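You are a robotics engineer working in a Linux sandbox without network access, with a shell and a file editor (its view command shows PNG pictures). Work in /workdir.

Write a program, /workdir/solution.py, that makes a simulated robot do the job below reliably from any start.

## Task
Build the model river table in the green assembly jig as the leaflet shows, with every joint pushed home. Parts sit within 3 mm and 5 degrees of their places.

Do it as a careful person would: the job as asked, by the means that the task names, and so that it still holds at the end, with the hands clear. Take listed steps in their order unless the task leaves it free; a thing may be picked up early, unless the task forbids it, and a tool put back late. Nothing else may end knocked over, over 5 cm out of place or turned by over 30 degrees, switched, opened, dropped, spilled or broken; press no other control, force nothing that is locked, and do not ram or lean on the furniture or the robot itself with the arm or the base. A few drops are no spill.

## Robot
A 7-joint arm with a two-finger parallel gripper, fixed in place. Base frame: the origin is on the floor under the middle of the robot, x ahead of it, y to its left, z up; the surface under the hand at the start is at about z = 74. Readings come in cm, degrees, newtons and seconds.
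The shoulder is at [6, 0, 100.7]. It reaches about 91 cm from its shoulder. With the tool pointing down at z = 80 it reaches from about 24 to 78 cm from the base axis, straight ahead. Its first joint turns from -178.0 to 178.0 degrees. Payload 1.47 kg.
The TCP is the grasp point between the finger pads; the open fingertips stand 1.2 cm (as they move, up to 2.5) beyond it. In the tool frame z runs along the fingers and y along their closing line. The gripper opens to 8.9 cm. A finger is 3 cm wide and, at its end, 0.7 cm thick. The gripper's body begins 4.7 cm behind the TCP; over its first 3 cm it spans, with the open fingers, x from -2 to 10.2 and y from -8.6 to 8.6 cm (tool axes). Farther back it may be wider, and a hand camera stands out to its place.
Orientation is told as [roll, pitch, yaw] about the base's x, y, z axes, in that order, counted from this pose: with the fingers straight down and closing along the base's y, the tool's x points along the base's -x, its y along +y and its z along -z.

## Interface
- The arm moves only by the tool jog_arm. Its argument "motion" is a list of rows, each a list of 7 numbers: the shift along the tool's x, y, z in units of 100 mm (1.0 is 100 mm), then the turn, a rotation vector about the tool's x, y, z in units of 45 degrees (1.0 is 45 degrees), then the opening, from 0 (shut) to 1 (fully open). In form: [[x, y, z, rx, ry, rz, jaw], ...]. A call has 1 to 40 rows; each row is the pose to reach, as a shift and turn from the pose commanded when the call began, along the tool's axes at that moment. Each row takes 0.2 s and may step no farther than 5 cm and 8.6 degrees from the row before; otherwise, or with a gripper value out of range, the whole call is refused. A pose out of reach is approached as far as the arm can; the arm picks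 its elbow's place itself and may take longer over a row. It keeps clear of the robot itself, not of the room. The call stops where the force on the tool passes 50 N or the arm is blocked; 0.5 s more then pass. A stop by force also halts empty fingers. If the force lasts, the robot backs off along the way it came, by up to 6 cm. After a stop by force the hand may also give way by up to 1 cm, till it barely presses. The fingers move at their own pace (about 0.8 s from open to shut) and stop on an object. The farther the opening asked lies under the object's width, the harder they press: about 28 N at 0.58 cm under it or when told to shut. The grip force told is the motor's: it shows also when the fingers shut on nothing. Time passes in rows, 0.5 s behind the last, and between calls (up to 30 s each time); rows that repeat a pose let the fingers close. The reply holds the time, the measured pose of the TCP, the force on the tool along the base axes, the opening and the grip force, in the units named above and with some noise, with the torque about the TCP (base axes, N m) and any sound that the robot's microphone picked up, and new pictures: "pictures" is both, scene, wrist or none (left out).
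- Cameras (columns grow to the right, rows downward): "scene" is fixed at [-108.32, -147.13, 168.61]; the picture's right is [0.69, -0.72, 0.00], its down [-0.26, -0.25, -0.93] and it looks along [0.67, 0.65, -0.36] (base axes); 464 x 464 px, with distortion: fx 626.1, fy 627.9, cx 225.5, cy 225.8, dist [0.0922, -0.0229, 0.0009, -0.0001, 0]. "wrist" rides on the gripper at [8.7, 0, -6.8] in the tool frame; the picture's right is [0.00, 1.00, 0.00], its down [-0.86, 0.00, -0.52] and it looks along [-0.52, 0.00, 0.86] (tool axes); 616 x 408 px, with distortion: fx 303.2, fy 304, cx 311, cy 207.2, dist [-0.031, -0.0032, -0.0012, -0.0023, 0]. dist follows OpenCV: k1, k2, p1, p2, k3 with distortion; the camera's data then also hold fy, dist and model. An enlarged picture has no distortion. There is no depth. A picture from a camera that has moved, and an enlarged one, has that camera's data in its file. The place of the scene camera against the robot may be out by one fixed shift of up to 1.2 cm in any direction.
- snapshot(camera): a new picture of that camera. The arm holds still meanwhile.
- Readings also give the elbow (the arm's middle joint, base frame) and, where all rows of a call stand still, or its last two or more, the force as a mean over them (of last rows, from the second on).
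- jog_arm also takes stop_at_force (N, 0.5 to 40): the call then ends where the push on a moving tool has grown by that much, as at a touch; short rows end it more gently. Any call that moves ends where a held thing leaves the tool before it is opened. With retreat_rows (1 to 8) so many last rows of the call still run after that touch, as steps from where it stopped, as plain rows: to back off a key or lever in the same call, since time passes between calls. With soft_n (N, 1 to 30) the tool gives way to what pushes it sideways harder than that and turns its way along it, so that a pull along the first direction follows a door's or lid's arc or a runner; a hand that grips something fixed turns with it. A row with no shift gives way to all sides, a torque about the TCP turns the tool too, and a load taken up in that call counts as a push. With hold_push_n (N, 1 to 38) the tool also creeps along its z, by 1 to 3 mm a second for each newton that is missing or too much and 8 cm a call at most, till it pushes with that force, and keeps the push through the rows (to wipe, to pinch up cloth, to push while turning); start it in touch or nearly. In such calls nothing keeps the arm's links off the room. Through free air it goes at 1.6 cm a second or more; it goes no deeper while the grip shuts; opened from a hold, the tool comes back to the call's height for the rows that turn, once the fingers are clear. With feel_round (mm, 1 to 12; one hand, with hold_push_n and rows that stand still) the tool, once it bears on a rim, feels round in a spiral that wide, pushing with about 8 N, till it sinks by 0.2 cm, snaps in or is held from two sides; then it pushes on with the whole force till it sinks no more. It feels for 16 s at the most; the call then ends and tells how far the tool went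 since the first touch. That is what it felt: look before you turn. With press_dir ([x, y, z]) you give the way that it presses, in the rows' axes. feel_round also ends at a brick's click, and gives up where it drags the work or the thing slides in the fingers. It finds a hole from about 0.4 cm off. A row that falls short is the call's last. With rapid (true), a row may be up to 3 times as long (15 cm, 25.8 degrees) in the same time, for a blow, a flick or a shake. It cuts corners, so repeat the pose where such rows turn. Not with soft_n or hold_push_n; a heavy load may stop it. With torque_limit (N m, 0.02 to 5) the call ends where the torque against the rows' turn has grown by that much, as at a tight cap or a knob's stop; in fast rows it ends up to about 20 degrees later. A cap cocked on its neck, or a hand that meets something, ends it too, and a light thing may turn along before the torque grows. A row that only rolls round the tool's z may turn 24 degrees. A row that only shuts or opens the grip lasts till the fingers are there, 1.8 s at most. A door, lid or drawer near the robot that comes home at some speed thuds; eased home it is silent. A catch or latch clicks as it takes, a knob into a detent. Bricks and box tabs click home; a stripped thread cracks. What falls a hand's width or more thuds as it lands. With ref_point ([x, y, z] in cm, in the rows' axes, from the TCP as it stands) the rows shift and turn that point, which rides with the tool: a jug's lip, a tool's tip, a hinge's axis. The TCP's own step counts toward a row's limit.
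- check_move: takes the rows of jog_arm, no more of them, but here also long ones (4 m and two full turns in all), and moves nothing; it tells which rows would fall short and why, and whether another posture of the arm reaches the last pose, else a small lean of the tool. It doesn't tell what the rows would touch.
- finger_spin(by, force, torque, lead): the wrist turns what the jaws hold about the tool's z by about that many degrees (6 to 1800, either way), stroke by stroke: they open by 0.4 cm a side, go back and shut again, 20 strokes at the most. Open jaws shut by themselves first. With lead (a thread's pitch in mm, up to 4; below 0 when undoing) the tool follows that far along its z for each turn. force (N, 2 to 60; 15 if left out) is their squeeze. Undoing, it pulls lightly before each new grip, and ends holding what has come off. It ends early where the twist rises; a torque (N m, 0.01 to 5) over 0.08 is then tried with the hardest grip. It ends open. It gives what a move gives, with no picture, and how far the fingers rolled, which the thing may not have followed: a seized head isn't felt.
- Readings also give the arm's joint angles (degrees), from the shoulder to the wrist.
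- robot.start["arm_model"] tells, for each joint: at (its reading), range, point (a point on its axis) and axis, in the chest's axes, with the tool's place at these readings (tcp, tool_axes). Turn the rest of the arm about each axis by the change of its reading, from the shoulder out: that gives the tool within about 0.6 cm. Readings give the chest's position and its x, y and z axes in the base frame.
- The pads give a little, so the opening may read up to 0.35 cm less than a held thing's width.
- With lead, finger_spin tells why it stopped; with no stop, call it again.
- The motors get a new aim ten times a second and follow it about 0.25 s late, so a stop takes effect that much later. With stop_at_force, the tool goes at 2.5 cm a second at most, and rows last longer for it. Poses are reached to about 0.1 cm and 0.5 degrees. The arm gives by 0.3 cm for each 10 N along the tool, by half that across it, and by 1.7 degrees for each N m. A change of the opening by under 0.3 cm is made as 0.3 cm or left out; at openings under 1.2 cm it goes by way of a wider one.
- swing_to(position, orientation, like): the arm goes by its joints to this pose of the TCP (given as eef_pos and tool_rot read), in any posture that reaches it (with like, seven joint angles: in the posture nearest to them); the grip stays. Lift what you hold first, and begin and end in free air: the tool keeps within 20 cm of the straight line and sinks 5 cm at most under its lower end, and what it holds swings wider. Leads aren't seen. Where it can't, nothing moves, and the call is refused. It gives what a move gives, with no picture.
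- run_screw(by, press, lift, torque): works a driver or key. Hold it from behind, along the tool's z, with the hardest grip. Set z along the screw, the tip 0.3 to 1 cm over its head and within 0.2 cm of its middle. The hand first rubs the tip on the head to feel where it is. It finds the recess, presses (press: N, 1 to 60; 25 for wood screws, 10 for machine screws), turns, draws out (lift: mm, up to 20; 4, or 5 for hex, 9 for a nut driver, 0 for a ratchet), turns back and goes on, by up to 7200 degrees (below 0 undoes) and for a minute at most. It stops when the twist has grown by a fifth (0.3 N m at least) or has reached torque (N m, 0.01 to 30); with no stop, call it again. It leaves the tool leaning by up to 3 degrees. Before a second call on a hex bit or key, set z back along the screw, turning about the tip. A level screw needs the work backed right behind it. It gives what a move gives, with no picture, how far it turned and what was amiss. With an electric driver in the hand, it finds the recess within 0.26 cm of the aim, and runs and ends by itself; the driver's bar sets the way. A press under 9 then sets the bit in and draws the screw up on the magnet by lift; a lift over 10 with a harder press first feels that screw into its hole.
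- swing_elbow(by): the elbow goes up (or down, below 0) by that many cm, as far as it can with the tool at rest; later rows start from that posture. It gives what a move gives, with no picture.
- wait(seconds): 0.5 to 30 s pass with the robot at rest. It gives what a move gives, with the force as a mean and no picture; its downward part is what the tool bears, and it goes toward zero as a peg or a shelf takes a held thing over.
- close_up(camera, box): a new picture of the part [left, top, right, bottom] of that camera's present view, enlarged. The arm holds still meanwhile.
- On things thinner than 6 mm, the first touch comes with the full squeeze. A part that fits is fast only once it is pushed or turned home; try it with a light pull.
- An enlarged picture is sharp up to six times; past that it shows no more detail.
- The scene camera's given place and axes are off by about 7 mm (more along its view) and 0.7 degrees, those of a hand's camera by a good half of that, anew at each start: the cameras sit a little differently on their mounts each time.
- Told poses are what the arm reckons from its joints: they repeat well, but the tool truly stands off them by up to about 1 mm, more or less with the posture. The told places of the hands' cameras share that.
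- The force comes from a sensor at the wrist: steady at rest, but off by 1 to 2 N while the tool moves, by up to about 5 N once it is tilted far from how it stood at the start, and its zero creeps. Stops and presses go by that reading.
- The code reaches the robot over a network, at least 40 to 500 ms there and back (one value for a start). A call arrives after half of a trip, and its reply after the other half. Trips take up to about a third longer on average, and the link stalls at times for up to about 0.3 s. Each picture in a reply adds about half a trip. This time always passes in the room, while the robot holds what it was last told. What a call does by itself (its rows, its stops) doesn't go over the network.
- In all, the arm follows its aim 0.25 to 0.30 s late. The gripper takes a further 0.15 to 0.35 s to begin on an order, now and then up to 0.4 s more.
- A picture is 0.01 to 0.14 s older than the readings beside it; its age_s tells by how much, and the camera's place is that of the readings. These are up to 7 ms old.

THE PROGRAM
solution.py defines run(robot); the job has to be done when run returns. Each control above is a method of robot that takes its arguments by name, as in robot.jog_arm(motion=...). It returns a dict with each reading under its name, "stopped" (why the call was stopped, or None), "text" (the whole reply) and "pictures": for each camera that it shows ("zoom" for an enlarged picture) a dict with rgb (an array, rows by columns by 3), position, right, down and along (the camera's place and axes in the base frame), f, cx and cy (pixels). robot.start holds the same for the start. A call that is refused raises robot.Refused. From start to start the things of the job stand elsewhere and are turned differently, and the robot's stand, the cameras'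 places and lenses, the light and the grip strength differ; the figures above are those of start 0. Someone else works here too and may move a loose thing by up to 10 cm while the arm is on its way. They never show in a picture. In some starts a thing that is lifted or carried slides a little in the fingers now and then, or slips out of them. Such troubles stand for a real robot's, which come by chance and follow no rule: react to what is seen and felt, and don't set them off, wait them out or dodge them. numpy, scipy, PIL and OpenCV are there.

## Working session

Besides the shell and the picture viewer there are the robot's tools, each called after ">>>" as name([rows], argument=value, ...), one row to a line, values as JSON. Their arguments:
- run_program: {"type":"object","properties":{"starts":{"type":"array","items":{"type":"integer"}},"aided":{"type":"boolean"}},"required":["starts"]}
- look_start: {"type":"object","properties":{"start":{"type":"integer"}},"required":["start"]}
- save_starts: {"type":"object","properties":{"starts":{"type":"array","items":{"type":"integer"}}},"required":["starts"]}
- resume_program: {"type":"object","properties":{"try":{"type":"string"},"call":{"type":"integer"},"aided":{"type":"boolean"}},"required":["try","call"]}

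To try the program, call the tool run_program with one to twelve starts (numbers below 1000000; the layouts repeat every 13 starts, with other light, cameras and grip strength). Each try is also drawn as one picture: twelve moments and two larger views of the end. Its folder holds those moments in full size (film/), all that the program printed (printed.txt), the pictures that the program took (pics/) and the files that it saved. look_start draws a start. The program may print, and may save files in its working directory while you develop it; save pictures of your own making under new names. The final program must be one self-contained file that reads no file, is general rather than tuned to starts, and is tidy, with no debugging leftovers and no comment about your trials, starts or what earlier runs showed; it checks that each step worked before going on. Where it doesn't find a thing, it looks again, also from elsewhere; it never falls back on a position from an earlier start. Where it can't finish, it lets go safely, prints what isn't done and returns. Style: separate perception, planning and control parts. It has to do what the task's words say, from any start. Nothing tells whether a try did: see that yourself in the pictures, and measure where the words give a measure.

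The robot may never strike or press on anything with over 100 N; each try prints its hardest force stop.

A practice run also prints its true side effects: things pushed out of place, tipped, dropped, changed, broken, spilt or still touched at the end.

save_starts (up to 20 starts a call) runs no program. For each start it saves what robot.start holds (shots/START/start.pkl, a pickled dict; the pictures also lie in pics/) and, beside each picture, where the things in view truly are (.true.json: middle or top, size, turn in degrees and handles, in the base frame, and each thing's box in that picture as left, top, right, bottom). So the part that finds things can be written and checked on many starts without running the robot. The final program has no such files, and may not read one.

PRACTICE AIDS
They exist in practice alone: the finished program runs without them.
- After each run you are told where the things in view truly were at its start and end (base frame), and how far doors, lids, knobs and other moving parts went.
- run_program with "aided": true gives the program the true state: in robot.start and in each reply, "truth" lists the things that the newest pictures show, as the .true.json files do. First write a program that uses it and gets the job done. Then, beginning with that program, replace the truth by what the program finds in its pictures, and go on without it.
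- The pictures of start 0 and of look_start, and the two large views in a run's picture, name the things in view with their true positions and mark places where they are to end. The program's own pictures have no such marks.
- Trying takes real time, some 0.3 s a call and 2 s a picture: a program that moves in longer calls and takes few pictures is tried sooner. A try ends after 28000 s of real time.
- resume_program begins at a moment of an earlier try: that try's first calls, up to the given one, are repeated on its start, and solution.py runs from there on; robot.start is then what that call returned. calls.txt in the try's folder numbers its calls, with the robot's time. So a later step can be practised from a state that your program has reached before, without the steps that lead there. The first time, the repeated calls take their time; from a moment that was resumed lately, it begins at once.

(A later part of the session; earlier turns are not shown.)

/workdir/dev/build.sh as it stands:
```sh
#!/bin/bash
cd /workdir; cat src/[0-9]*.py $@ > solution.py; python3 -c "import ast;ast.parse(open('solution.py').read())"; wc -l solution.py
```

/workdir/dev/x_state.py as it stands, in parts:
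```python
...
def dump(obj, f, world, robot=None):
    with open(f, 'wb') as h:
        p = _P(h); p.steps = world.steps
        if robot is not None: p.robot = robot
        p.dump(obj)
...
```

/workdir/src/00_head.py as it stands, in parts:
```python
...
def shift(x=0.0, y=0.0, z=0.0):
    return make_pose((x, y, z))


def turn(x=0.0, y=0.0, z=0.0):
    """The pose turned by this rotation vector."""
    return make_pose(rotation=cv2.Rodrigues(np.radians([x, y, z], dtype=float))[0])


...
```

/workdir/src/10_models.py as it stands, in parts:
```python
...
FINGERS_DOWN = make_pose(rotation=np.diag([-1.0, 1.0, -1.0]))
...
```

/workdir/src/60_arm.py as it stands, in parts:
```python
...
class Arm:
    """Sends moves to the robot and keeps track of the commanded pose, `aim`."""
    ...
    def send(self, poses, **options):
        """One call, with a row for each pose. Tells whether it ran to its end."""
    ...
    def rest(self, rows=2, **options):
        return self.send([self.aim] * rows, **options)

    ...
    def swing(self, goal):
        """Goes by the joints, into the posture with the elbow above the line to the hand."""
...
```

```bash
cd /workdir && cat src/20_vision.py src/25_detect.py
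```

```text
# ======================================================================================
# Perception
# ======================================================================================

class Shot:
    """One picture of the hand camera. `told` is its reported pose, `mount_error` the correction."""

    def __init__(self, picture, mount_error, gap, enlarged=False):
        u, _, vt = np.linalg.svd(np.c_[picture["right"], picture["down"], picture["along"]])
        self.told = make_pose(picture["position"], u @ vt)
        self.pose = self.told @ mount_error
        self.tool = self.told @ invert(CAMERA_MOUNT)
        self.rgb = np.asarray(picture["rgb"])
        self.focal = np.array([picture["f"], picture.get("fy", picture["f"])], float)
        self.middle = np.array([picture["cx"], picture["cy"]], float)
        self.distortion = picture.get("dist")
        self.enlarged = enlarged
        self.fingers = finger_boxes(gap).grown(0.08).at(self.tool)
        self._blurred = {}

    @property
    def eye(self):
        return self.pose[:3, 3]

    def project(self, points):
        """Pixel coordinates and depths of points."""
        local = (points - self.eye) @ self.pose[:3, :3]
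        depth = np.maximum(local[..., 2], 1e-3)
        x, y = np.clip(local[..., 0] / depth, -1.6, 1.6), np.clip(local[..., 1] / depth, -1.6, 1.6)
        if self.distortion is not None:
            k1, k2, p1, p2, k3 = self.distortion
            r2 = x * x + y * y
            gain = 1 + r2 * (k1 + r2 * (k2 + r2 * k3))
            x, y = (x * gain + 2 * p1 * x * y + p2 * (r2 + 2 * x * x),
                    y * gain + p1 * (r2 + 2 * y * y) + 2 * p2 * x * y)
        return np.stack([x, y], axis=-1) * self.focal + self.middle, depth

    def covers(self, pixels, border=3):
        height, width = self.rgb.shape[:2]
        return ((pixels > border) & (pixels < [width - 1 - border, height - 1 - border])).all(-1)

    def sees(self, points):
        seen = self.covers(self.project(points)[0])
        seen[seen] = ~self.fingers.hide(self.eye, points[seen])
        return seen

    def log_image(self, blur):
        blur = round(blur * 2) / 2
        if blur not in self._blurred:
            self._blurred[blur] = cv2.GaussianBlur(np.log(self.rgb.astype(np.float32) + 25), (0, 0), blur)
        return self._blurred[blur]

    def colours(self):
        """Log of red over green, of blue over green, and of green."""
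        logs = np.log(cv2.GaussianBlur(self.rgb.astype(np.float32), (0, 0), 0.8) + 4)
        return np.dstack([logs[..., 0] - logs[..., 1], logs[..., 2] - logs[..., 1], logs[..., 1]])


def sample(image, pixels):
    """Bilinear values of an image at an array of pixel coordinates."""
    grid = pixels.reshape(len(pixels), -1, 2).astype(np.float32)
    values = cv2.remap(image, grid, None, cv2.INTER_LINEAR, borderMode=cv2.BORDER_REPLICATE)
    return values.reshape(pixels.shape[:-1] + image.shape[2:])


class EdgeMatches(NamedTuple):
    """For each model edge point, the nearest steps in the picture across that edge."""
    points: np.ndarray
    offsets: np.ndarray         # cm, at the point's distance
    strengths: np.ndarray       # 0 to 1
    slopes: np.ndarray          # change of the offset with the six numbers of the pose
    pixel: np.ndarray           # cm per pixel


def match_edges(shape, pose, about, shot, visible, reach):
    points, tangents = shape.points[visible], shape.tangents[visible]
    pixels, depth = shot.project(carry(pose, points))
    ahead = shot.project(carry(pose, points + 0.01 * tangents))[0] - pixels
    pixel = depth / shot.focal[0]
    along = unit(ahead)
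    across = along[:, ::-1] * [1, -1]
    step = np.maximum(0.7, reach / pixel / 16)
    image = shot.log_image(max(1.0, 0.8 * np.median(step)))
    grid = (pixels[:, None, None] + step[:, None, None, None]
            * (np.arange(-18, 19)[:, None, None] * across[:, None, None] + 1.5 * np.arange(-2, 3)[:, None] * along[:, None, None]))
    values = sample(image, grid)
    profile = values.mean(2)
    rise = np.linalg.norm(profile[:, 2:] - profile[:, :-2], axis=2)
    drift = np.linalg.norm(values[:, 1:-1, 4] - values[:, 1:-1, 0], axis=2) / 3
    before, here, after = rise[:, :-2], rise[:, 1:-1], rise[:, 2:]
    contrast = np.maximum(here - 1.5 * drift[:, 1:-1] - 0.012, 0)
    strength = contrast / (contrast + 0.05) * (here >= before) * (here > after) * shot.covers(grid[:, 2:-2, 2], 1)
    place = np.arange(-16, 17) + np.clip(0.5 * (after - before) / (2 * here - before - after + 1e-9), -0.5, 0.5)
    best = np.argsort(-strength, axis=1)[:, :5]
    slopes = np.empty((len(points), 6))
    for k, nudge in enumerate(np.eye(6) * 0.01):
        moved = shot.project(carry(pose @ about @ pose_of(nudge) @ invert(about), points))[0]
        slopes[:, k] = ((moved - pixels) * across).sum(1) * pixel / 0.01
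    usable = np.linalg.norm(ahead, axis=1) * pixel > 0.003
    offsets = np.take_along_axis(place, best, 1) * (step * pixel)[:, None]
    return EdgeMatches(points[usable], offsets[usable], np.take_along_axis(strength, best, 1)[usable],
                       slopes[usable], pixel[usable])


@dataclass
class Fit:
    pose: np.ndarray
    support: float = 0.0        # the share of the visible edges that the pictures show
    weakest: float = 0.0        # the same for the edges that fix the pose's worst backed direction
    seen: float = 0.0           # cm of visible edge
    spread: np.ndarray = None   # standard deviations of the six numbers of the pose

    @property
    def sound(self):
        return self.support > 0.45 and self.weakest > 0.16


def in_sight(eye, points, occluders):
    """Which of the points none of the (shape, pose) pairs hides from the eye."""
    visible = np.ones(len(points), bool)
    for shape, pose in occluders:
        back = invert(pose)
        visible[visible] = ~shape.hide(carry(back, eye), carry(back, points[visible]))
    return visible


def visible_edges(shape, pose, shot, occluders):
    points = carry(pose, shape.points)
    visible = shot.sees(points)
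    visible[visible] = in_sight(shot.eye, points[visible], [(shape, pose)] + list(occluders))
    return visible


def align(matches, trust, prior, strayed, starts, widths):
    """The change of pose that lays most edge points on a step in the picture, and its certainty."""
    changes = np.array(starts)
    for width in widths:
        errors = matches.offsets - (changes @ matches.slopes.T)[..., None]
        likely = matches.strengths * np.exp(-0.5 * errors ** 2 / (width ** 2 + (0.6 * matches.pixel[:, None]) ** 2))
        total = likely.sum(2) + 0.15
        normals = (matches.slopes.T * (trust * (1 - 0.15 / total))[:, None]) @ matches.slopes + prior
        pulls = (trust * (likely * errors).sum(2) / total) @ matches.slopes - (strayed + changes) @ prior
        changes = changes + np.linalg.solve(normals, pulls[..., None])[..., 0]
    merits = (np.log(total) @ (trust * (width ** 2 + (0.6 * matches.pixel) ** 2))
              - 0.5 * np.einsum("ki,ij,kj->k", strayed + changes, prior, strayed + changes))
    return changes[merits.argmax()], normals[merits.argmax()]


def fit_pose(shape, guess, shots, leeway, reach, occluders=(), about=None, start=None):
    """Lays the shape's edges on those of the pictures.

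    `leeway` gives how far each of the six numbers of the pose may be off, in the frame `about`
    (by default at the shape's centre); `reach` how far an edge may lie from where the search starts.
    """
    about = shift(*shape.centre) if about is None else about
    pose, prior = guess if start is None else start, np.diag(1 / np.square(leeway))
    reaches = [reach]
    while reaches[-1] > 0.2:
        reaches.append(max(0.2, reaches[-1] / 2.5))
    for level in reaches + [0.08]:
        found = []
        for shot in shots:
            visible = visible_edges(shape, pose, shot, occluders)
            if visible.sum() >= 8:
                found.append(match_edges(shape, pose, about, shot, visible, level))
        if not sum(len(matches.pixel) for matches in found):
            return Fit(guess, spread=np.array(leeway, float))
        matches = EdgeMatches(*(np.concatenate(column) for column in zip(*found)))
        strayed = twist_of(invert(guess @ about) @ pose @ about)
        trust = shape.spacing / (0.035 ** 2 + (0.6 * matches.pixel) ** 2)
        change, normal = align(matches, trust, prior, strayed, [np.zeros(6)], np.geomspace(0.6 * level, 0.15 * level, 12))
        if level == reaches[-1]:
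            variances, directions = np.linalg.eigh(np.linalg.inv(matches.slopes.T @ matches.slopes / len(trust) / 0.04 ** 2 + prior))
            starts = change + RESTARTS @ (directions * np.sqrt(variances)).T
            change, normal = align(matches, trust, prior, strayed, starts, np.geomspace(0.03, 0.012, 8))
        pose = pose @ about @ pose_of(change) @ invert(about)
    close = np.abs(matches.offsets - (matches.slopes @ change)[:, None]) < np.maximum(0.03, 0.9 * matches.pixel[:, None])
    shown = np.minimum((matches.strengths * close).max(1) / 0.4, 1)
    expected, confirmed = ((matches.slopes.T * (trust * weight)) @ matches.slopes + prior for weight in (1.0, shown))
    weakest = np.linalg.eigvals(np.linalg.solve(expected, confirmed)).real.min()
    return Fit(pose, shown.mean(), weakest, len(trust) * shape.spacing, np.sqrt(np.diag(np.linalg.inv(normal))))


RESTARTS = np.r_[np.zeros((1, 6)), 1.3 * np.eye(6), -1.3 * np.eye(6), 0.7 * np.random.default_rng(0).normal(size=(12, 6))]


# Each material's tint against the grey bench (log red/green, log blue/green), and its scatter.
TINTS = {"bench": (0.0, 0.0, 0.05), "green": (-0.10, -0.12, 0.045), "cherry": (0.39, -0.28, 0.09),
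         "maple": (0.12, -0.18, 0.06), "oak": (0.15, -0.23, 0.06), "padauk": (0.66, -0.24, 0.14),
         "walnut": (0.25, -0.17, 0.075), "resin": (-0.42, 0.42, 0.33), "paper": (0.0, 0.0, 0.12)}


def bench_tint(shot):
    """The commonest nearly grey colour of a picture taken over the bench."""
    colours = shot.colours().reshape(-1, 3)
    tints = colours[(np.abs(colours[:, :2]) < 0.2).all(1) & (np.abs(colours[:, 2] - np.log(135)) < 0.3), :2]
    tint = np.median(tints, axis=0)
    for radius in (0.1, 0.05, 0.03):
        tint = np.median(tints[np.linalg.norm(tints - tint, axis=1) < radius], axis=0)
    return tint


def likeness(shot, material, tint):
    """For each pixel, from 0 to 1, how much it looks like the material."""
    colours = shot.colours()
    *wanted, scatter = TINTS[material]
    score = np.exp(-(np.square(colours[..., :2] - tint - wanted).sum(2) / scatter ** 2) ** 2 / 8)
    if material == "paper":
        score = cv2.morphologyEx(score * np.clip((colours[..., 2] - np.log(120)) / 0.6, 0, 1), cv2.MORPH_CLOSE, np.ones((5, 5)))
    return score.astype(np.float32)


class PlanView:
    """Pictures laid onto level planes over a square of the bench."""
    CELL = 0.3

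    def __init__(self, shots, tint, middle, half):
        self.shots, self.tint = shots, tint
        self.origin = np.asarray(middle[:2]) - half
        steps = np.arange(0, 2 * half, self.CELL)
        self.grid = np.stack(np.meshgrid(steps, steps), axis=-1) + self.origin

    def cells(self, points):
        return (points[..., :2] - self.origin) / self.CELL

    def layer(self, material, height):
        """The likeness to the material at this height, steep and near views counting most."""
        points = np.dstack([self.grid, np.full(self.grid.shape[:2], height)])
        total, weights = np.zeros(points.shape[:2]), np.full(points.shape[:2], 1e-9)
        for shot in self.shots:
            coarse = points[::4, ::4]
            seen = shot.sees(coarse.reshape(-1, 3)).reshape(coarse.shape[:2])
            seen = np.kron(ndimage.binary_erosion(seen, border_value=1), np.ones((4, 4)))[:len(points), :len(points)]
            weight = seen * ((shot.eye[2] - height) / np.linalg.norm(points - shot.eye, axis=2)) ** 12
            total += weight * sample(likeness(shot, material, self.tint), shot.project(points)[0])
            weights += weight
        return (total / weights).astype(np.float32)

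    @classmethod
    def outline(cls, pieces, half):
        """The pieces seen from above, in a square picture about their origin."""
        mask = np.zeros((2 * half + 1, 2 * half + 1), np.uint8)
        for piece in pieces:
            corners = np.round((piece[:, :2] / cls.CELL + half) * 16).astype(np.int32)
            cv2.fillConvexPoly(mask, cv2.convexHull(corners), 1, shift=4)
        return mask

    def matches(self, kind, rest, count):
        """The best places for a thing that lies in the pose `rest`, shifted and turned on the level."""
        shape = kind.shape
        corners = carry(rest, shape.vertices)
        layer = self.layer(kind.material, min(corners[:, 2].max(), corners[:, 2].min() + 1.6))
        radius = np.linalg.norm(corners[:, :2], axis=1).max()
        half = int(radius / self.CELL) + 5
        best, best_angle = np.zeros_like(layer), np.zeros_like(layer)
        for angle in np.arange(0, 180 if kind.symmetric and rest[2, 2] > 0.9 else 360, min(10, 50 / radius)):
            inside = self.outline([carry(turn(z=angle) @ rest, piece) for piece in shape.pieces], half)
            ring = cv2.dilate(inside, np.ones((7, 7))) - cv2.dilate(inside, np.ones((3, 3)))
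            score = cv2.filter2D(layer, -1, inside / inside.sum() - ring / ring.sum(), borderType=cv2.BORDER_CONSTANT)
            best_angle[score > best] = angle
            best = np.maximum(best, score)
        found = []
        while len(found) < count and best.max() > 0.25:
            row, column = np.unravel_index(best.argmax(), best.shape)
            found.append((best.max(), shift(*self.grid[row, column]) @ turn(z=best_angle[row, column]) @ rest))
            cv2.circle(best, (int(column), int(row)), int(max(2.0, 0.25 * radius) / self.CELL), 0, -1)
        return found


def nearest_shots(shots, point, count):
    seeing = [shot for shot in shots if shot.sees(point[None])[0]]
    return sorted(seeing, key=lambda shot: np.linalg.norm(shot.eye - point))[:count]
```

```bash
cd /workdir && cat src/30_locate.py src/40_kinematics.py; ls runs; cat dev/x_w.py dev/show.py
```

```text
# Leeways: how far a pose may be off along and about x, y and z; for a held part in the tool's axes.
ON_BENCH = (1.0, 1.0, 0.08, 0.1, 0.1, 6.0)
IN_SLOT = (0.5, 0.5, 0.05, 2.0, 2.0, 3.0)
IN_PLACE = (0.15, 0.15, 0.15, 1.5, 1.5, 1.5)
ASKEW = (0.5, 0.5, 0.5, 5.0, 5.0, 4.0)
FIRM_IN_HAND = (0.06, 0.06, 0.04, 0.3, 0.2, 1.0)
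SUNK_IN_HAND = (0.06, 0.06, 0.6, 0.3, 0.2, 1.0)
LOOSE_IN_HAND = (0.5, 0.1, 0.5, 0.5, 5.0, 1.5)


@dataclass(eq=False)
class Thing:
    kind: Kind
    pose: np.ndarray
    step: "Step" = None         # once it is fitted: its step of the leaflet,
    seat: np.ndarray = None     # and the pose that the leaflet gives it
    lost: bool = False          # it has left the pose and has to be looked for

    @property
    def boxes(self):
        return self.kind.shape.boxes.at(self.pose)

    @property
    def middle(self):
        return carry(self.pose, self.kind.shape.centre)


def occluding(others, thing):
    """The shapes and poses of those near enough to hide some of the thing."""
    return [(other.kind.shape, other.pose) for other in others if other is not thing and other.boxes.gap_to(thing.boxes, 12) < 12]


def refit(thing, shots, others, leeway, reach, about=None, guess=None):
    """Fits a thing first in the wide pictures, then in the enlarged ones."""
    shape, occluders, guess = thing.kind.shape, occluding(others, thing), thing.pose if guess is None else guess
    wide, enlarged = ([shot for shot in shots if shot.enlarged is which] for which in (False, True))
    rough = fit_pose(shape, guess, wide, leeway, reach, occluders, about)
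    fine = fit_pose(shape, guess, enlarged, leeway, 0.2, occluders, about, rough.pose)
    return fine if fine.seen > 0.3 * rough.seen else rough


def clearly_better(fit, other):
    return other.support < 0.8 * fit.support or other.weakest < 0.65 * fit.weakest or (fit.sound and not other.sound)


def fit_held(thing, tool, shots, others):
    """A held part's pose: where it was in the fingers, unless the pictures show that it has sunk or swung."""
    about = invert(thing.pose) @ tool
    best = refit(thing, shots, others, FIRM_IN_HAND, 0.2, about)
    for leeway, reach in ((SUNK_IN_HAND, 0.8), (LOOSE_IN_HAND, 0.6)):
        fit = refit(thing, shots, others, leeway, reach, about)
        best = fit if clearly_better(fit, best) else best
    if best.support < 0.55 or not best.sound:
        guesses = [tool @ shift(z=sunk) @ turn(y=swung) @ invert(about) for sunk in (0, 0.7, 1.4) for swung in (0, -5, 5, -11, 11, -20, 20)]
        fit = max((refit(thing, shots, others, LOOSE_IN_HAND, 0.6, about, guess) for guess in guesses), key=lambda fit: fit.support)
        best = fit if clearly_better(fit, best) else best
    return best


def fit_in_place(thing, shots, others):
    """A fitted part's pose: where it was left, unless the pictures show it higher up or askew."""
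    best = refit(thing, shots, others, IN_PLACE, 0.5)
    guesses = [shift(z=height) @ thing.seat for height in np.arange(0, thing.step.entry + 0.5, 0.6)]
    if best.support > 0.75:
        return best
    fit = max((refit(thing, shots, others, ASKEW, 0.7, guess=guess) for guess in guesses), key=lambda fit: fit.support)
    return fit if clearly_better(fit, best) else best


def identify(plan, wanted, known, leeway=ON_BENCH):
    """Finds up to the wanted number of each kind on the bench, apart from the known things."""
    candidates = []
    for kind, count in wanted.items():
        rest = shift(z=BENCH - kind.shape.vertices[:, 2].min())
        for score, pose in plan.matches(kind, rest, 3 * count + 6 * (kind.material == "cherry")):
            if not overlaps(Thing(kind, pose), known):
                fit = fit_pose(kind.shape, pose, nearest_shots(plan.shots, pose[:3, 3], 2), leeway, 0.9)
                candidates.append((score * fit.support, Thing(kind, fit.pose)))
    found = []
    for merit, thing in sorted(candidates, key=lambda candidate: -candidate[0]):
        missing = wanted[thing.kind] - sum(other.kind is thing.kind for other in found)
        if merit > 0.22 and missing and not overlaps(thing, found):
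            found.append(thing)
    return found


def overlaps(thing, others):
    return any(thing.boxes.gap_to(other.boxes) < -0.7 for other in others)


def find_leaflet(plan, jig):
    """The leaflet stands behind the jig; its lower edge is where white paper meets the bench."""
    layer = plan.layer("paper", BENCH)
    half, best = int(26 / plan.CELL), (0.0, None)
    behind = carry(invert(jig), np.dstack([plan.grid, np.zeros(layer.shape)]))
    allowed = (behind[..., 1] > 6) & (behind[..., 1] < 35) & (np.abs(behind[..., 0]) < 30)
    for angle in heading(jig[:3, 0]) + np.arange(-30, 31, 2):
        def patch(*corners):
            mask = plan.outline([carry(turn(z=angle), box_corners(*corners))], half)
            return mask / mask.sum()
        kernel = (patch((-21, 0, 0), (21, 1.5, 0)) - 0.8 * patch((-21, -2, 0), (21, -0.3, 0))
                  - 0.1 * (patch((-24, 0, 0), (-21.5, 1.5, 0)) + patch((21.5, 0, 0), (24, 1.5, 0))))
        score = cv2.filter2D(layer, -1, kernel) * allowed
        cell = np.unravel_index(score.argmax(), score.shape)
        if score[cell] > best[0]:
            best = (score[cell], shift(*plan.grid[cell], BENCH) @ turn(z=angle))
    return [Thing(LEAFLET, best[1])] if best[0] > 0.2 else []


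def find_clutter(plan, things):
    """Small boxes over whatever is neither bare bench nor one of the things."""
    grid = plan.grid[::4, ::4]
    points = np.c_[grid.reshape(-1, 2), np.full(grid[..., 0].size, BENCH)]
    known = Boxes.joined(thing.boxes for thing in things).grown(1.0)
    bare, looks = np.zeros(len(points)), np.zeros(len(points))
    for shot in plan.shots:
        seen = shot.sees(points)
        seen[seen] = ~known.hide(shot.eye, points[seen])
        bare[seen] += sample(likeness(shot, "bench", plan.tint), shot.project(points[seen])[0])
        looks[seen] += 1
    odd = ndimage.binary_opening((bare < 0.3 * looks).reshape(grid.shape[:2]), np.ones((2, 2)))
    return Boxes.spanning([[point - (0.6, 0.6, 0), point + (0.6, 0.6, 2)] for point in points[odd.ravel()]])


HOLDER_SLOTS = [(LEG, -7.5, 90), (LEG, -2.5, 90), (WEDGE, 2.8, 0), (WEDGE, 7.2, 0)]


def holder_contents(shots, holder, tint):
    """The legs and wedges that stand in the slotted block; the red wedges tell its two ends apart."""
    def redness(pose):
        tops = carry(pose, [(x, 0, z) for kind, x, _ in HOLDER_SLOTS if kind is WEDGE for z in (3.0, 4.0, 5.0)])
        return sum(sample(likeness(shot, "padauk", tint), shot.project(tops)[0][None]).sum()
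                   for shot in nearest_shots(shots, holder.middle, 3))
    holder.pose = max(holder.pose, holder.pose @ turn(z=180), key=redness)
    return [Thing(kind, holder.pose @ shift(x, 0, 0.8) @ turn(z=angle)) for kind, x, angle in HOLDER_SLOTS]


def screw_cross(shot, expected, tint):
    """The pixel at the middle of the cross in the screw head near the expected point, or None."""
    pixel, depth = shot.project(expected)
    radius = 0.35 * shot.focal[0] / depth
    colours = shot.colours()
    metal = ndimage.binary_fill_holes(colours[..., 0] - tint[0] > -0.05)
    labels, _ = ndimage.label(ndimage.binary_opening(metal, iterations=max(1, int(0.15 * radius))))
    areas = np.bincount(labels.ravel()) / (np.pi * radius ** 2)
    heads = [labels == label for label in np.nonzero((areas > 0.4) & (areas < 1.8))[0] if label]
    heads = [head for head in heads if np.linalg.norm(ndimage.center_of_mass(head)[::-1] - pixel) < 4 * radius]
    if len(heads) != 1:
        return None
    brush = cv2.getStructuringElement(cv2.MORPH_ELLIPSE, (int(0.6 * radius) | 1,) * 2)
    grooves = cv2.morphologyEx(colours[..., 2], cv2.MORPH_BLACKHAT, brush)
    grooves *= ndimage.binary_erosion(heads[0], iterations=max(1, int(0.15 * radius)))
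    if grooves.max() < 0.3:
        return None
    return np.array(ndimage.center_of_mass(np.clip((grooves / grooves.max() - 0.3) / 0.3, 0, 1))[::-1])


def calibrate(sightings, jig):
    """The error of the camera's mount and the jig's pose, from (shot, screw, pixel) sightings."""
    def misses(unknowns):
        mount_error, screws = pose_of(unknowns[:6]), carry(jig @ pose_of(unknowns[6:]), JIG_SCREWS)
        errors = []
        for shot, screw, pixel in sightings:
            local = carry(invert(shot.told @ mount_error), screws[screw])
            errors.append(local[:2] - local[2] * (pixel - shot.middle) / shot.focal)
        return np.array(errors)
    leeway = np.array([0.5, 0.5, 0.5, 0.7, 0.7, 0.7, 2, 2, 0.3, 0.2, 0.2, 5])
    unknowns = np.zeros(12)
    for scale in (0.1, 0.015):
        unknowns = least_squares(lambda x: np.r_[misses(x).ravel(), 0.01 * x / leeway], unknowns, loss="cauchy", f_scale=scale).x
    return pose_of(unknowns[:6]), jig @ pose_of(unknowns[6:]), np.linalg.norm(misses(unknowns), axis=1)


# ======================================================================================
# Planning
# ======================================================================================

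class Kinematics:
    """The arm's joints, with the elbow kept straight above the line to the hand."""
    STRAIGHTEST_ELBOW = 36

    def __init__(self, start):
        model = start["arm_model"]
        chest = make_pose(start["chest position"], np.transpose(start["chest axes"]))
        self.reference, self.limits = np.array(model["at"]), np.array(model["range"])
        self.points, self.axes = carry(chest, model["point"]), unit(np.array(model["axis"]) @ chest[:3, :3].T)
        self.tool = chest @ make_pose(model["tcp"], np.transpose(model["tool_axes"]))
        self.shoulder = self.points[1]
        self.wrist = carry(invert(self.tool), self.points[5])
        self.stretch = np.linalg.norm(np.diff(self.points[[1, 3, 5]], axis=0), axis=1).sum()

    def forward(self, joints):
        """The tool's pose, and a point on and the direction of each joint's axis."""
        rotation, offset, points, axes = np.eye(3), np.zeros(3), [], []
        for point, axis, angle in zip(self.points, self.axes, np.radians(joints - self.reference)):
            points.append(rotation @ point + offset)
            axes.append(rotation @ axis)
            rotation = rotation @ cv2.Rodrigues(axis * angle)[0]
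            offset = points[-1] - rotation @ point
        return make_pose(offset, rotation) @ self.tool, np.array(points), np.array(axes)

    def polar(self, pose):
        """Distance from and direction about the shoulder's upright axis."""
        out = pose[:2, 3] - self.shoulder[:2]
        return np.linalg.norm(out), heading(out)

    def posture(self, pose):
        """Joint angles that reach the pose with room to spare at each joint, or None."""
        if np.linalg.norm(carry(pose, (0, 0, self.wrist[2])) - self.shoulder) > self.stretch + np.linalg.norm(self.wrist[:2]):
            return None
        azimuth = self.polar(pose)[1]
        joints = np.array([azimuth, 10, 0, 100, 0, 70, wrap(azimuth + 90 - heading(-pose[:3, 1]))])
        for _ in range(40):
            reached, points, axes = self.forward(joints)
            error = np.r_[(pose[:3, 3] - reached[:3, 3]) / 30, cv2.Rodrigues(pose[:3, :3] @ reached[:3, :3].T)[0].ravel()]
            if np.linalg.norm(error) < 5e-4:
                joints[6] = wrap(joints[6])
                spare = np.array([5, 5, 5, 5, 5, 5, 15])
                inside = (joints > self.limits[:, 0] + spare) & (joints < self.limits[:, 1] - spare)
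                return joints if inside.all() and joints[3] > self.STRAIGHTEST_ELBOW else None
            jacobian = np.r_[np.cross(axes, reached[:3, 3] - points).T / 30, axes.T]
            jacobian[:, 2] = 0
            step = jacobian.T @ np.linalg.solve(jacobian @ jacobian.T + 1e-4 * np.eye(6), error)
            joints = joints + np.degrees(step) * min(1, 0.4 / np.abs(step).max())
        return None

    def forearm(self, joints):
        _, points, axes = self.forward(joints)
        elbow, wrist = points[3], points[5]
        along = unit(wrist - elbow)
        side = unit(np.cross(along, np.cross(axes[3], along)))
        return Boxes((elbow + wrist) / 2, np.c_[along, side, np.cross(along, side)],
                     (np.linalg.norm(wrist - elbow) / 2 + 5, 6.5, 6))


002_start1
003_start11
004_start11
005_start11
006_start11
007_start11
008_start11
009_start11
010_start0
010_start1
010_start10
010_start11
010_start2
010_start3
010_start4
010_start5
010_start6
010_start7
010_start8
010_start9
011_start11
012_start11
013_start11
014_start11
015_start0
015_start5
016_start0
016_start5
017_start5
018_start11
019_start5
020_start5
021_start5
022_start11
def run(robot):
    arm=Arm(robot); np.set_printoptions(precision=3)
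    base=shift(50.03,-10.02,100.04)@turn(z=37.2)@turn(y=4.1)@FINGERS_DOWN
    arm.swing(base); arm.rest(3); p0=arm.pose; print(arm.reading['eef_pos'],arm.reading['tool_rot'])
    for name,f in (('x',lambda k:shift(0.025*k)@base),('tooly',lambda k:base@shift(y=0.025*k)),('z',lambda k:shift(z=-0.025*k)@base),('roll',lambda k:base@turn(x=0.125*k))):
        for k in range(9):
            arm.send([f(k)]*2); print(name,k,arm.reading['eef_pos'],arm.reading['tool_rot'],twist_of(invert(f(k))@arm.pose))
# show.py RUN COLS k[:i,j]... [-n no overlay] [-w wide only]
from lib import *
def load_k(run,k):
    d=undump(glob.glob(f'/workdir/runs/{run}/k{int(k):03d}_*')[0])
    if isinstance(d['shots'],int): d['shots']=undump(glob.glob(f"/workdir/runs/{run}/k{d['shots']:03d}_*")[0])['shots']
    return d
if __name__=='__main__':
    run,cols=sys.argv[1],int(sys.argv[2]); ims=[]
    for a in sys.argv[3:]:
        if a[0]=='-': continue
        k,_,idx=a.partition(':'); d=load_k(run,k); t=d['thing']
        shots=[d['shots'][int(i)] for i in idx.split(',')] if idx else [s for s in d['shots'] if not('-w' in sys.argv and s.enlarged)]
        for s in shots: ims.append(draw(s,[] if '-n' in sys.argv else [(t.kind.shape,d['pose'])],occluding(d['world'].others(t),t)))
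    mont(ims,cols)
```

```bash
cd /workdir && cat runs/022_start11/printed.txt; cat runs/022_start11/calls.txt | head -20; cat runs/021_start5/printed.txt | tail -60
```

```text
[50.07, -10.0, 100.05] [0.2, 4.2, 36.9]
x 0 [50.07, -10.0, 100.04] [0.2, 4.2, 36.9] [-0.044 -0.008 -0.003 -0.222  0.099  0.299]
x 1 [50.07, -10.0, 100.05] [0.2, 4.2, 36.9] [-0.023  0.007 -0.012 -0.222  0.099  0.299]
x 2 [50.07, -10.0, 100.04] [0.2, 4.2, 36.9] [-0.004  0.022 -0.    -0.222  0.099  0.299]
x 3 [50.15, -10.07, 99.99] [0.2, 4.3, 36.9] [-0.009 -0.067  0.049 -0.222  0.199  0.3  ]
x 4 [50.15, -10.07, 100.01] [0.2, 4.2, 36.9] [ 0.012 -0.052  0.031 -0.222  0.099  0.299]
x 5 [50.15, -10.07, 100.0] [0.2, 4.2, 36.9] [ 0.031 -0.037  0.042 -0.222  0.099  0.299]
x 6 [50.15, -10.07, 100.0] [0.2, 4.2, 36.9] [ 0.051 -0.022  0.044 -0.222  0.099  0.299]
x 7 [50.21, -9.97, 99.99] [0.2, 4.3, 36.9] [-0.038  0.037  0.047 -0.222  0.199  0.3  ]
x 8 [50.27, -10.06, 100.01] [0.2, 4.3, 36.9] [-0.01  -0.056  0.029 -0.222  0.199  0.3  ]
tooly 0 [50.1, -10.07, 99.99] [0.2, 4.2, 36.9] [-0.029 -0.082  0.048 -0.222  0.099  0.299]
tooly 1 [50.11, -10.07, 99.98] [0.2, 4.3, 36.9] [-0.038 -0.113  0.057 -0.222  0.199  0.3  ]
tooly 2 [50.05, -10.0, 100.01] [0.2, 4.2, 36.9] [-0.03  -0.046  0.028 -0.222  0.099  0.299]
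tooly 3 [50.05, -10.01, 100.01] [0.2, 4.2, 36.9] [-0.024 -0.079  0.028 -0.222  0.099  0.299]
tooly 4 [50.05, -10.0, 100.01] [0.2, 4.2, 36.9] [-0.03  -0.096  0.028 -0.222  0.099  0.299]
tooly 5 [49.95, -9.92, 100.03] [0.2, 4.2, 36.9] [ 0.003  0.003  0.01  -0.222  0.099  0.299]
tooly 6 [49.96, -9.93, 100.02] [0.2, 4.3, 36.9] [-0.    -0.036  0.02  -0.222  0.199  0.3  ]
tooly 7 [49.95, -9.93, 100.02] [0.2, 4.2, 36.9] [ 0.008 -0.055  0.021 -0.222  0.099  0.299]
tooly 8 [49.96, -9.93, 100.02] [0.2, 4.2, 36.9] [-0.    -0.086  0.02  -0.222  0.099  0.299]
z 0 [50.04, -10.01, 100.0] [0.2, 4.3, 36.9] [-0.017  0.002  0.039 -0.222  0.199  0.3  ]
z 1 [50.03, -10.01, 100.0] [0.2, 4.2, 36.9] [-0.007  0.008  0.015 -0.222  0.099  0.299]
z 2 [50.03, -10.01, 100.0] [0.2, 4.2, 36.9] [-0.005  0.008 -0.01  -0.222  0.099  0.299]
z 3 [50.03, -10.01, 100.0] [0.2, 4.2, 36.9] [-0.004  0.008 -0.035 -0.222  0.099  0.299]
z 4 [50.03, -10.01, 100.0] [0.2, 4.2, 36.9] [-0.002  0.008 -0.06  -0.222  0.099  0.299]
z 5 [50.09, -10.07, 99.9] [0.2, 4.3, 36.9] [-0.019 -0.076  0.014 -0.222  0.199  0.3  ]
z 6 [50.09, -10.06, 99.9] [0.2, 4.2, 36.9] [-0.023 -0.068 -0.012 -0.222  0.099  0.299]
z 7 [50.09, -10.06, 99.9] [0.2, 4.2, 36.9] [-0.021 -0.068 -0.037 -0.222  0.099  0.299]
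z 8 [50.09, -10.06, 99.9] [0.2, 4.2, 36.9] [-0.019 -0.068 -0.062 -0.222  0.099  0.299]
roll 0 [50.11, -10.05, 100.15] [0.2, 4.2, 36.9] [-0.038 -0.072 -0.113 -0.222  0.099  0.299]
roll 1 [50.02, -10.02, 100.12] [-0.3, 4.1, 37.4] [ 0.014  0.006 -0.079  0.189 -0.001 -0.199]
roll 2 [50.02, -10.03, 100.12] [-0.3, 4.1, 37.4] [ 0.02  -0.002 -0.079  0.064 -0.001 -0.199]
roll 3 [50.02, -10.03, 100.12] [-0.3, 4.1, 37.4] [ 0.02  -0.002 -0.079 -0.061 -0.001 -0.199]
roll 4 [50.02, -10.03, 100.12] [-0.3, 4.1, 37.4] [ 0.02  -0.003 -0.079 -0.186 -0.001 -0.199]
roll 5 [50.02, -10.03, 100.12] [-0.3, 4.1, 37.4] [ 0.02  -0.003 -0.079 -0.311 -0.002 -0.199]
roll 6 [50.02, -10.05, 100.11] [-0.8, 4.0, 37.4] [ 0.031 -0.019 -0.068  0.064 -0.103 -0.198]
roll 7 [50.03, -10.05, 100.11] [-0.8, 4.0, 37.4] [ 0.023 -0.025 -0.068 -0.061 -0.103 -0.198]
roll 8 [50.03, -10.05, 100.11] [-0.8, 4.0, 37.4] [ 0.023 -0.025 -0.068 -0.186 -0.103 -0.198]
1 2.6 s swing_to
2 3.8 s jog_arm
3 4.8 s jog_arm
4 5.8 s jog_arm
5 6.8 s jog_arm
6 7.7 s jog_arm
7 8.7 s jog_arm
8 9.7 s jog_arm
9 10.7 s jog_arm
10 11.7 s jog_arm
11 12.7 s jog_arm
12 13.6 s jog_arm
13 14.6 s jog_arm
14 15.6 s jog_arm
15 16.6 s jog_arm
16 17.6 s jog_arm
17 18.6 s jog_arm
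18 19.6 s jog_arm
19 20.5 s jog_arm
20 21.5 s jog_arm
down 0.01 [-0.05 -0.01  0.21 -0.05  0.04 -0.26] [-0.3, 0.2, 0.0]
[k16] inspect bearer [-0.09  0.11  0.01  0.02  0.84  0.12] 0.88 0.8 376.4 0.01
WEDGE [10.67  0.1   4.38] 0.84 [(81.9, 3), (82.0, 2)]
WEDGE [-10.7    0.06   4.5 ] 0.76 [(81.9, 3), (82.0, 2)]
[c638]
==== step 9 bearer t 885.3
[k17] sight bearer [-0.18  0.06  0.01 -0.   -0.01 -0.02] 0.82 0.79
at grip bearer 0.0 4.2 True [-0.02 -0.05 -0.02  0.12  0.01 -0.02] 0.64 0.51 [ 0.01 -0.   -0.    0.04 -0.14  0.01]
shut 2.6 2.6 28.3 [0.3, 0.0, -0.3]
[k18] hold [ 0.   -0.05 -0.    0.09 -0.05 -0.03] 0.79 0.75
[k19] hold [-0.   -0.    0.   -0.02 -0.04 -0.03] 0.72 0.55
hover (0, 0) [-0.05 -0.02  0.03  0.07 -0.05 -0.09]
down -0.04 [-0.01 -0.01  0.16  0.07 -0.05 -0.09] [0.5, 0.4, 1.9]
[k20] inspect bearer [-0.1   0.04 -0.04 -0.08 -0.88  0.15] 0.85 0.8 378.4 0.01
WEDGE [10.66  0.08  4.39] 0.83 [(81.9, 3), (82.0, 2)]
WEDGE [-10.72   0.06   4.48] 0.63 [(81.9, 3), (82.0, 2)]
[c704]
==== step 10 walnut half t 980.2
[k21] sight walnut half [ 0.05 -0.11 -0.13  0.    0.    0.18] 0.98 0.96
at grip walnut half 2.0 7.96 True [ 0.01 -0.04 -0.04 -0.02 -0.11 -0.15] 0.85 0.65 [ 0.03  0.01  0.07  1.49 -0.27 -0.19]
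shut 6.32 6.36 28.2 [0.0, -0.1, 0.0]
[k22] hold [-0.04 -0.02 -0.05 -0.16 -0.21  0.23] 0.8 0.63
[k23] hold [ 0.1  -0.01  0.02 -0.14 -1.32 -0.08] 0.88 0.71
hover (0, 0) [ 0.    0.05  0.02 -0.13  0.1   0.18]
down -0.03 [-0.04  0.05  0.02 -0.23 -0.1   0.16] [0.1, -0.4, -1.7]
lean -3.98 [-3.99 -3.96] [0.9  0.92 0.1  0.79 0.1 ]
[k24] inspect walnut half [-0.17  0.06 -0.02 -0.86  0.08  0.34] 0.63 0.5 416.25 0.01
[k25] inspect bearer [-0.12  0.07 -0.01 -0.04  0.53  0.3 ] 0.74 0.57 354.0 0.01
[k26] inspect bearer [-0.11 -0.03 -0.   -0.2  -0.08  0.16] 0.69 0.52 339.0 0.01
WEDGE [10.64  0.05  4.37] 0.77 [(81.9, 5), (82.1, 4)]
WEDGE [-10.72   0.06   4.45] 0.65 [(81.9, 5), (82.1, 4)]
[c785]
==== step 11 walnut half t 1090.4
[k27] sight walnut half [-0.13  0.08 -0.02 -0.    0.04  0.07] 0.92 0.86
at grip walnut half 0.0 6.57 True [-0.01  0.01 -0.04  0.16  0.13  0.19] 0.86 0.68 [ 0.06  0.01 -0.08 -1.32 -0.79 -0.14]
shut 4.96 4.97 27.9 [-0.3, -0.2, -0.4]
[k28] hold [-0.02  0.   -0.   -0.07  0.05  0.48] 0.87 0.82
[k29] hold [-0.   -0.    0.   -0.09  0.07 -0.01] 0.87 0.81
hover (0, 0) [-0.    0.    0.01  0.06 -0.26 -0.17]
down -0.02 [ 0.03 -0.06  0.03  0.06 -0.16 -0.2 ] [0.0, -0.5, -0.9]
righted [0.9, 0.6, -2.4]
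lean 0.0 [-0.44 -0.23] [0.59 0.34 0.3  0.08 0.06]
[k30] inspect walnut half [-0.05  0.07 -0.06  0.4   0.02  0.29] 0.6 0.45 530.0 0.01
[k31] inspect bearer [-0.13  0.16 -0.02 -0.46  1.11  0.67] 0.74 0.4 89.8 0.01
[k32] inspect bearer [-0.1   0.07 -0.03 -0.22 -0.59 -0.08] 0.65 0.4 96.2 0.01
WEDGE [10.67  0.1   4.36] 0.72 [(81.8, 3), (82.0, 2)]
WEDGE [-10.73   0.1    4.45] 0.61 [(81.8, 3), (82.0, 2)]
[c862]
==== step 12 river t 1197.5
[k33] sight river [-0.02 -0.12 -0.07 -0.   -0.03 -0.05] 0.81 0.7
at grip river 0.0 5.86 True [ 0.06  0.02 -0.03 -0.08 -0.1  -0.28] 0.94 0.85 [-0.03 -0.02 -0.03 -0.67 -0.16  0.14]
shut 4.28 4.26 28.1 [-0.2, -0.3, -0.5]
[k34] hold [-0.01  0.02 -0.01 -0.16  0.05 -0.05] 0.83 0.76
[k35] hold [-0.   -0.01 -0.   -0.1   0.08 -0.03] 0.85 0.7
hover (0, 0) [-0.03 -0.    0.01 -0.08  0.15  0.19]
down -0.05 [-0.03 -0.02 -0.05 -0.08  0.15  0.19] [0.0, 0.4, -2.7]
[k36] inspect river [-0.08  0.04 -0.08 -0.42  0.05 -0.09] 0.89 0.8 122.75 0.01
WEDGE [10.67  0.09  4.39] 0.79 [(81.8, 3), (82.0, 2)]
WEDGE [-10.73   0.09   4.43] 0.59 [(81.8, 3), (82.0, 2)]
[c926]
```

```bash
cd /workdir && cat > dev/x_w.py <<'EOF'
def run(robot):
    arm=Arm(robot); rng=np.random.default_rng(1); out=[]
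    for base in (shift(50.03,-10.02,100.04)@turn(z=70.2)@FINGERS_DOWN, shift(45.0,-20.0,105.0)@turn(z=10.0)@FINGERS_DOWN):
        arm.swing(base); arm.rest(3)
        targets=[shift(*rng.uniform(-0.2,0.2,2),0)@base for k in range(40)]
        seq=targets+targets[:10]+[base]*3+[shift(z=-0.15*k)@base for k in range(15)]
        for t in seq:
            arm.send([t]*3); out.append((t,arm.pose,arm.reading['joint angles']))
    pickle.dump(out,open('lat.pkl','wb'))
EOF
dev/build.sh dev/x_state.py dev/x_dev.py dev/x_w.py
```

```text
2039 solution.py
```

>>> run_program(starts=[11])

```text
start 11: the program ran to its end; ended at 168 s after 140 calls; force stops 0; side effects: none; picture: runs/023_start11/film.png
truly, at the start (base frame, cm): table foot middle [36.2, -40.1, 75.3], turned 88.0 degrees; table leg middle [57.3, -19.8, 80.5], turned -90.0 degrees; tusk wedge middle [57.3, -30.1, 77.4], turned -90.0 degrees; top bearer middle [42.6, -23.8, 75.6], turned 124.0 degrees; walnut top half middle [48.3, 25.2, 74.8], turned 0.0 degrees; table foot middle [28.5, -23.2, 75.3], turned 173.0 degrees; table leg middle [57.3, -24.8, 80.5], turned -90.0 degrees; tusk wedge middle [57.3, -34.5, 77.4], turned -90.0 degrees; top bearer middle [49.4, -45.1, 75.6], turned -135.0 degrees; walnut top half middle [48.3, 43.2, 74.8], turned 0.0 degrees; foot rail middle [36.3, 3.0, 75.0], turned -67.0 degrees; slotted stretcher middle [27.1, 13.6, 75.1], turned 96.0 degrees; resin river middle [48.3, 34.7, 74.8], turned 0.0 degrees; slotted block middle [57.3, -27.3, 75.0], turned -90.0 degrees; leaflet middle [76.7, 3.2, 87.3], turned -90.0 degrees
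truly, at the end (base frame, cm): table foot middle [36.2, -40.1, 75.3], turned 88.0 degrees; table leg middle [57.3, -19.8, 80.5], turned -90.0 degrees; tusk wedge middle [57.3, -30.1, 77.4], turned -90.0 degrees; top bearer middle [42.6, -23.8, 75.6], turned 124.0 degrees; walnut top half middle [48.3, 25.2, 74.8], turned 0.0 degrees; table foot middle [28.5, -23.2, 75.3], turned 173.0 degrees; table leg middle [57.3, -24.8, 80.5], turned -90.0 degrees; tusk wedge middle [57.3, -34.5, 77.4], turned -90.0 degrees; top bearer middle [49.4, -45.1, 75.6], turned -135.0 degrees; walnut top half middle [48.3, 43.2, 74.8], turned 0.0 degrees; foot rail middle [36.3, 3.0, 75.0], turned -67.0 degrees; slotted stretcher middle [27.1, 13.6, 75.1], turned 96.0 degrees; resin river middle [48.3, 34.7, 74.8], turned 0.0 degrees; slotted block middle [57.3, -27.3, 75.0], turned -90.0 degrees; leaflet middle [76.7, 3.2, 87.3], turned -90.0 degrees
```

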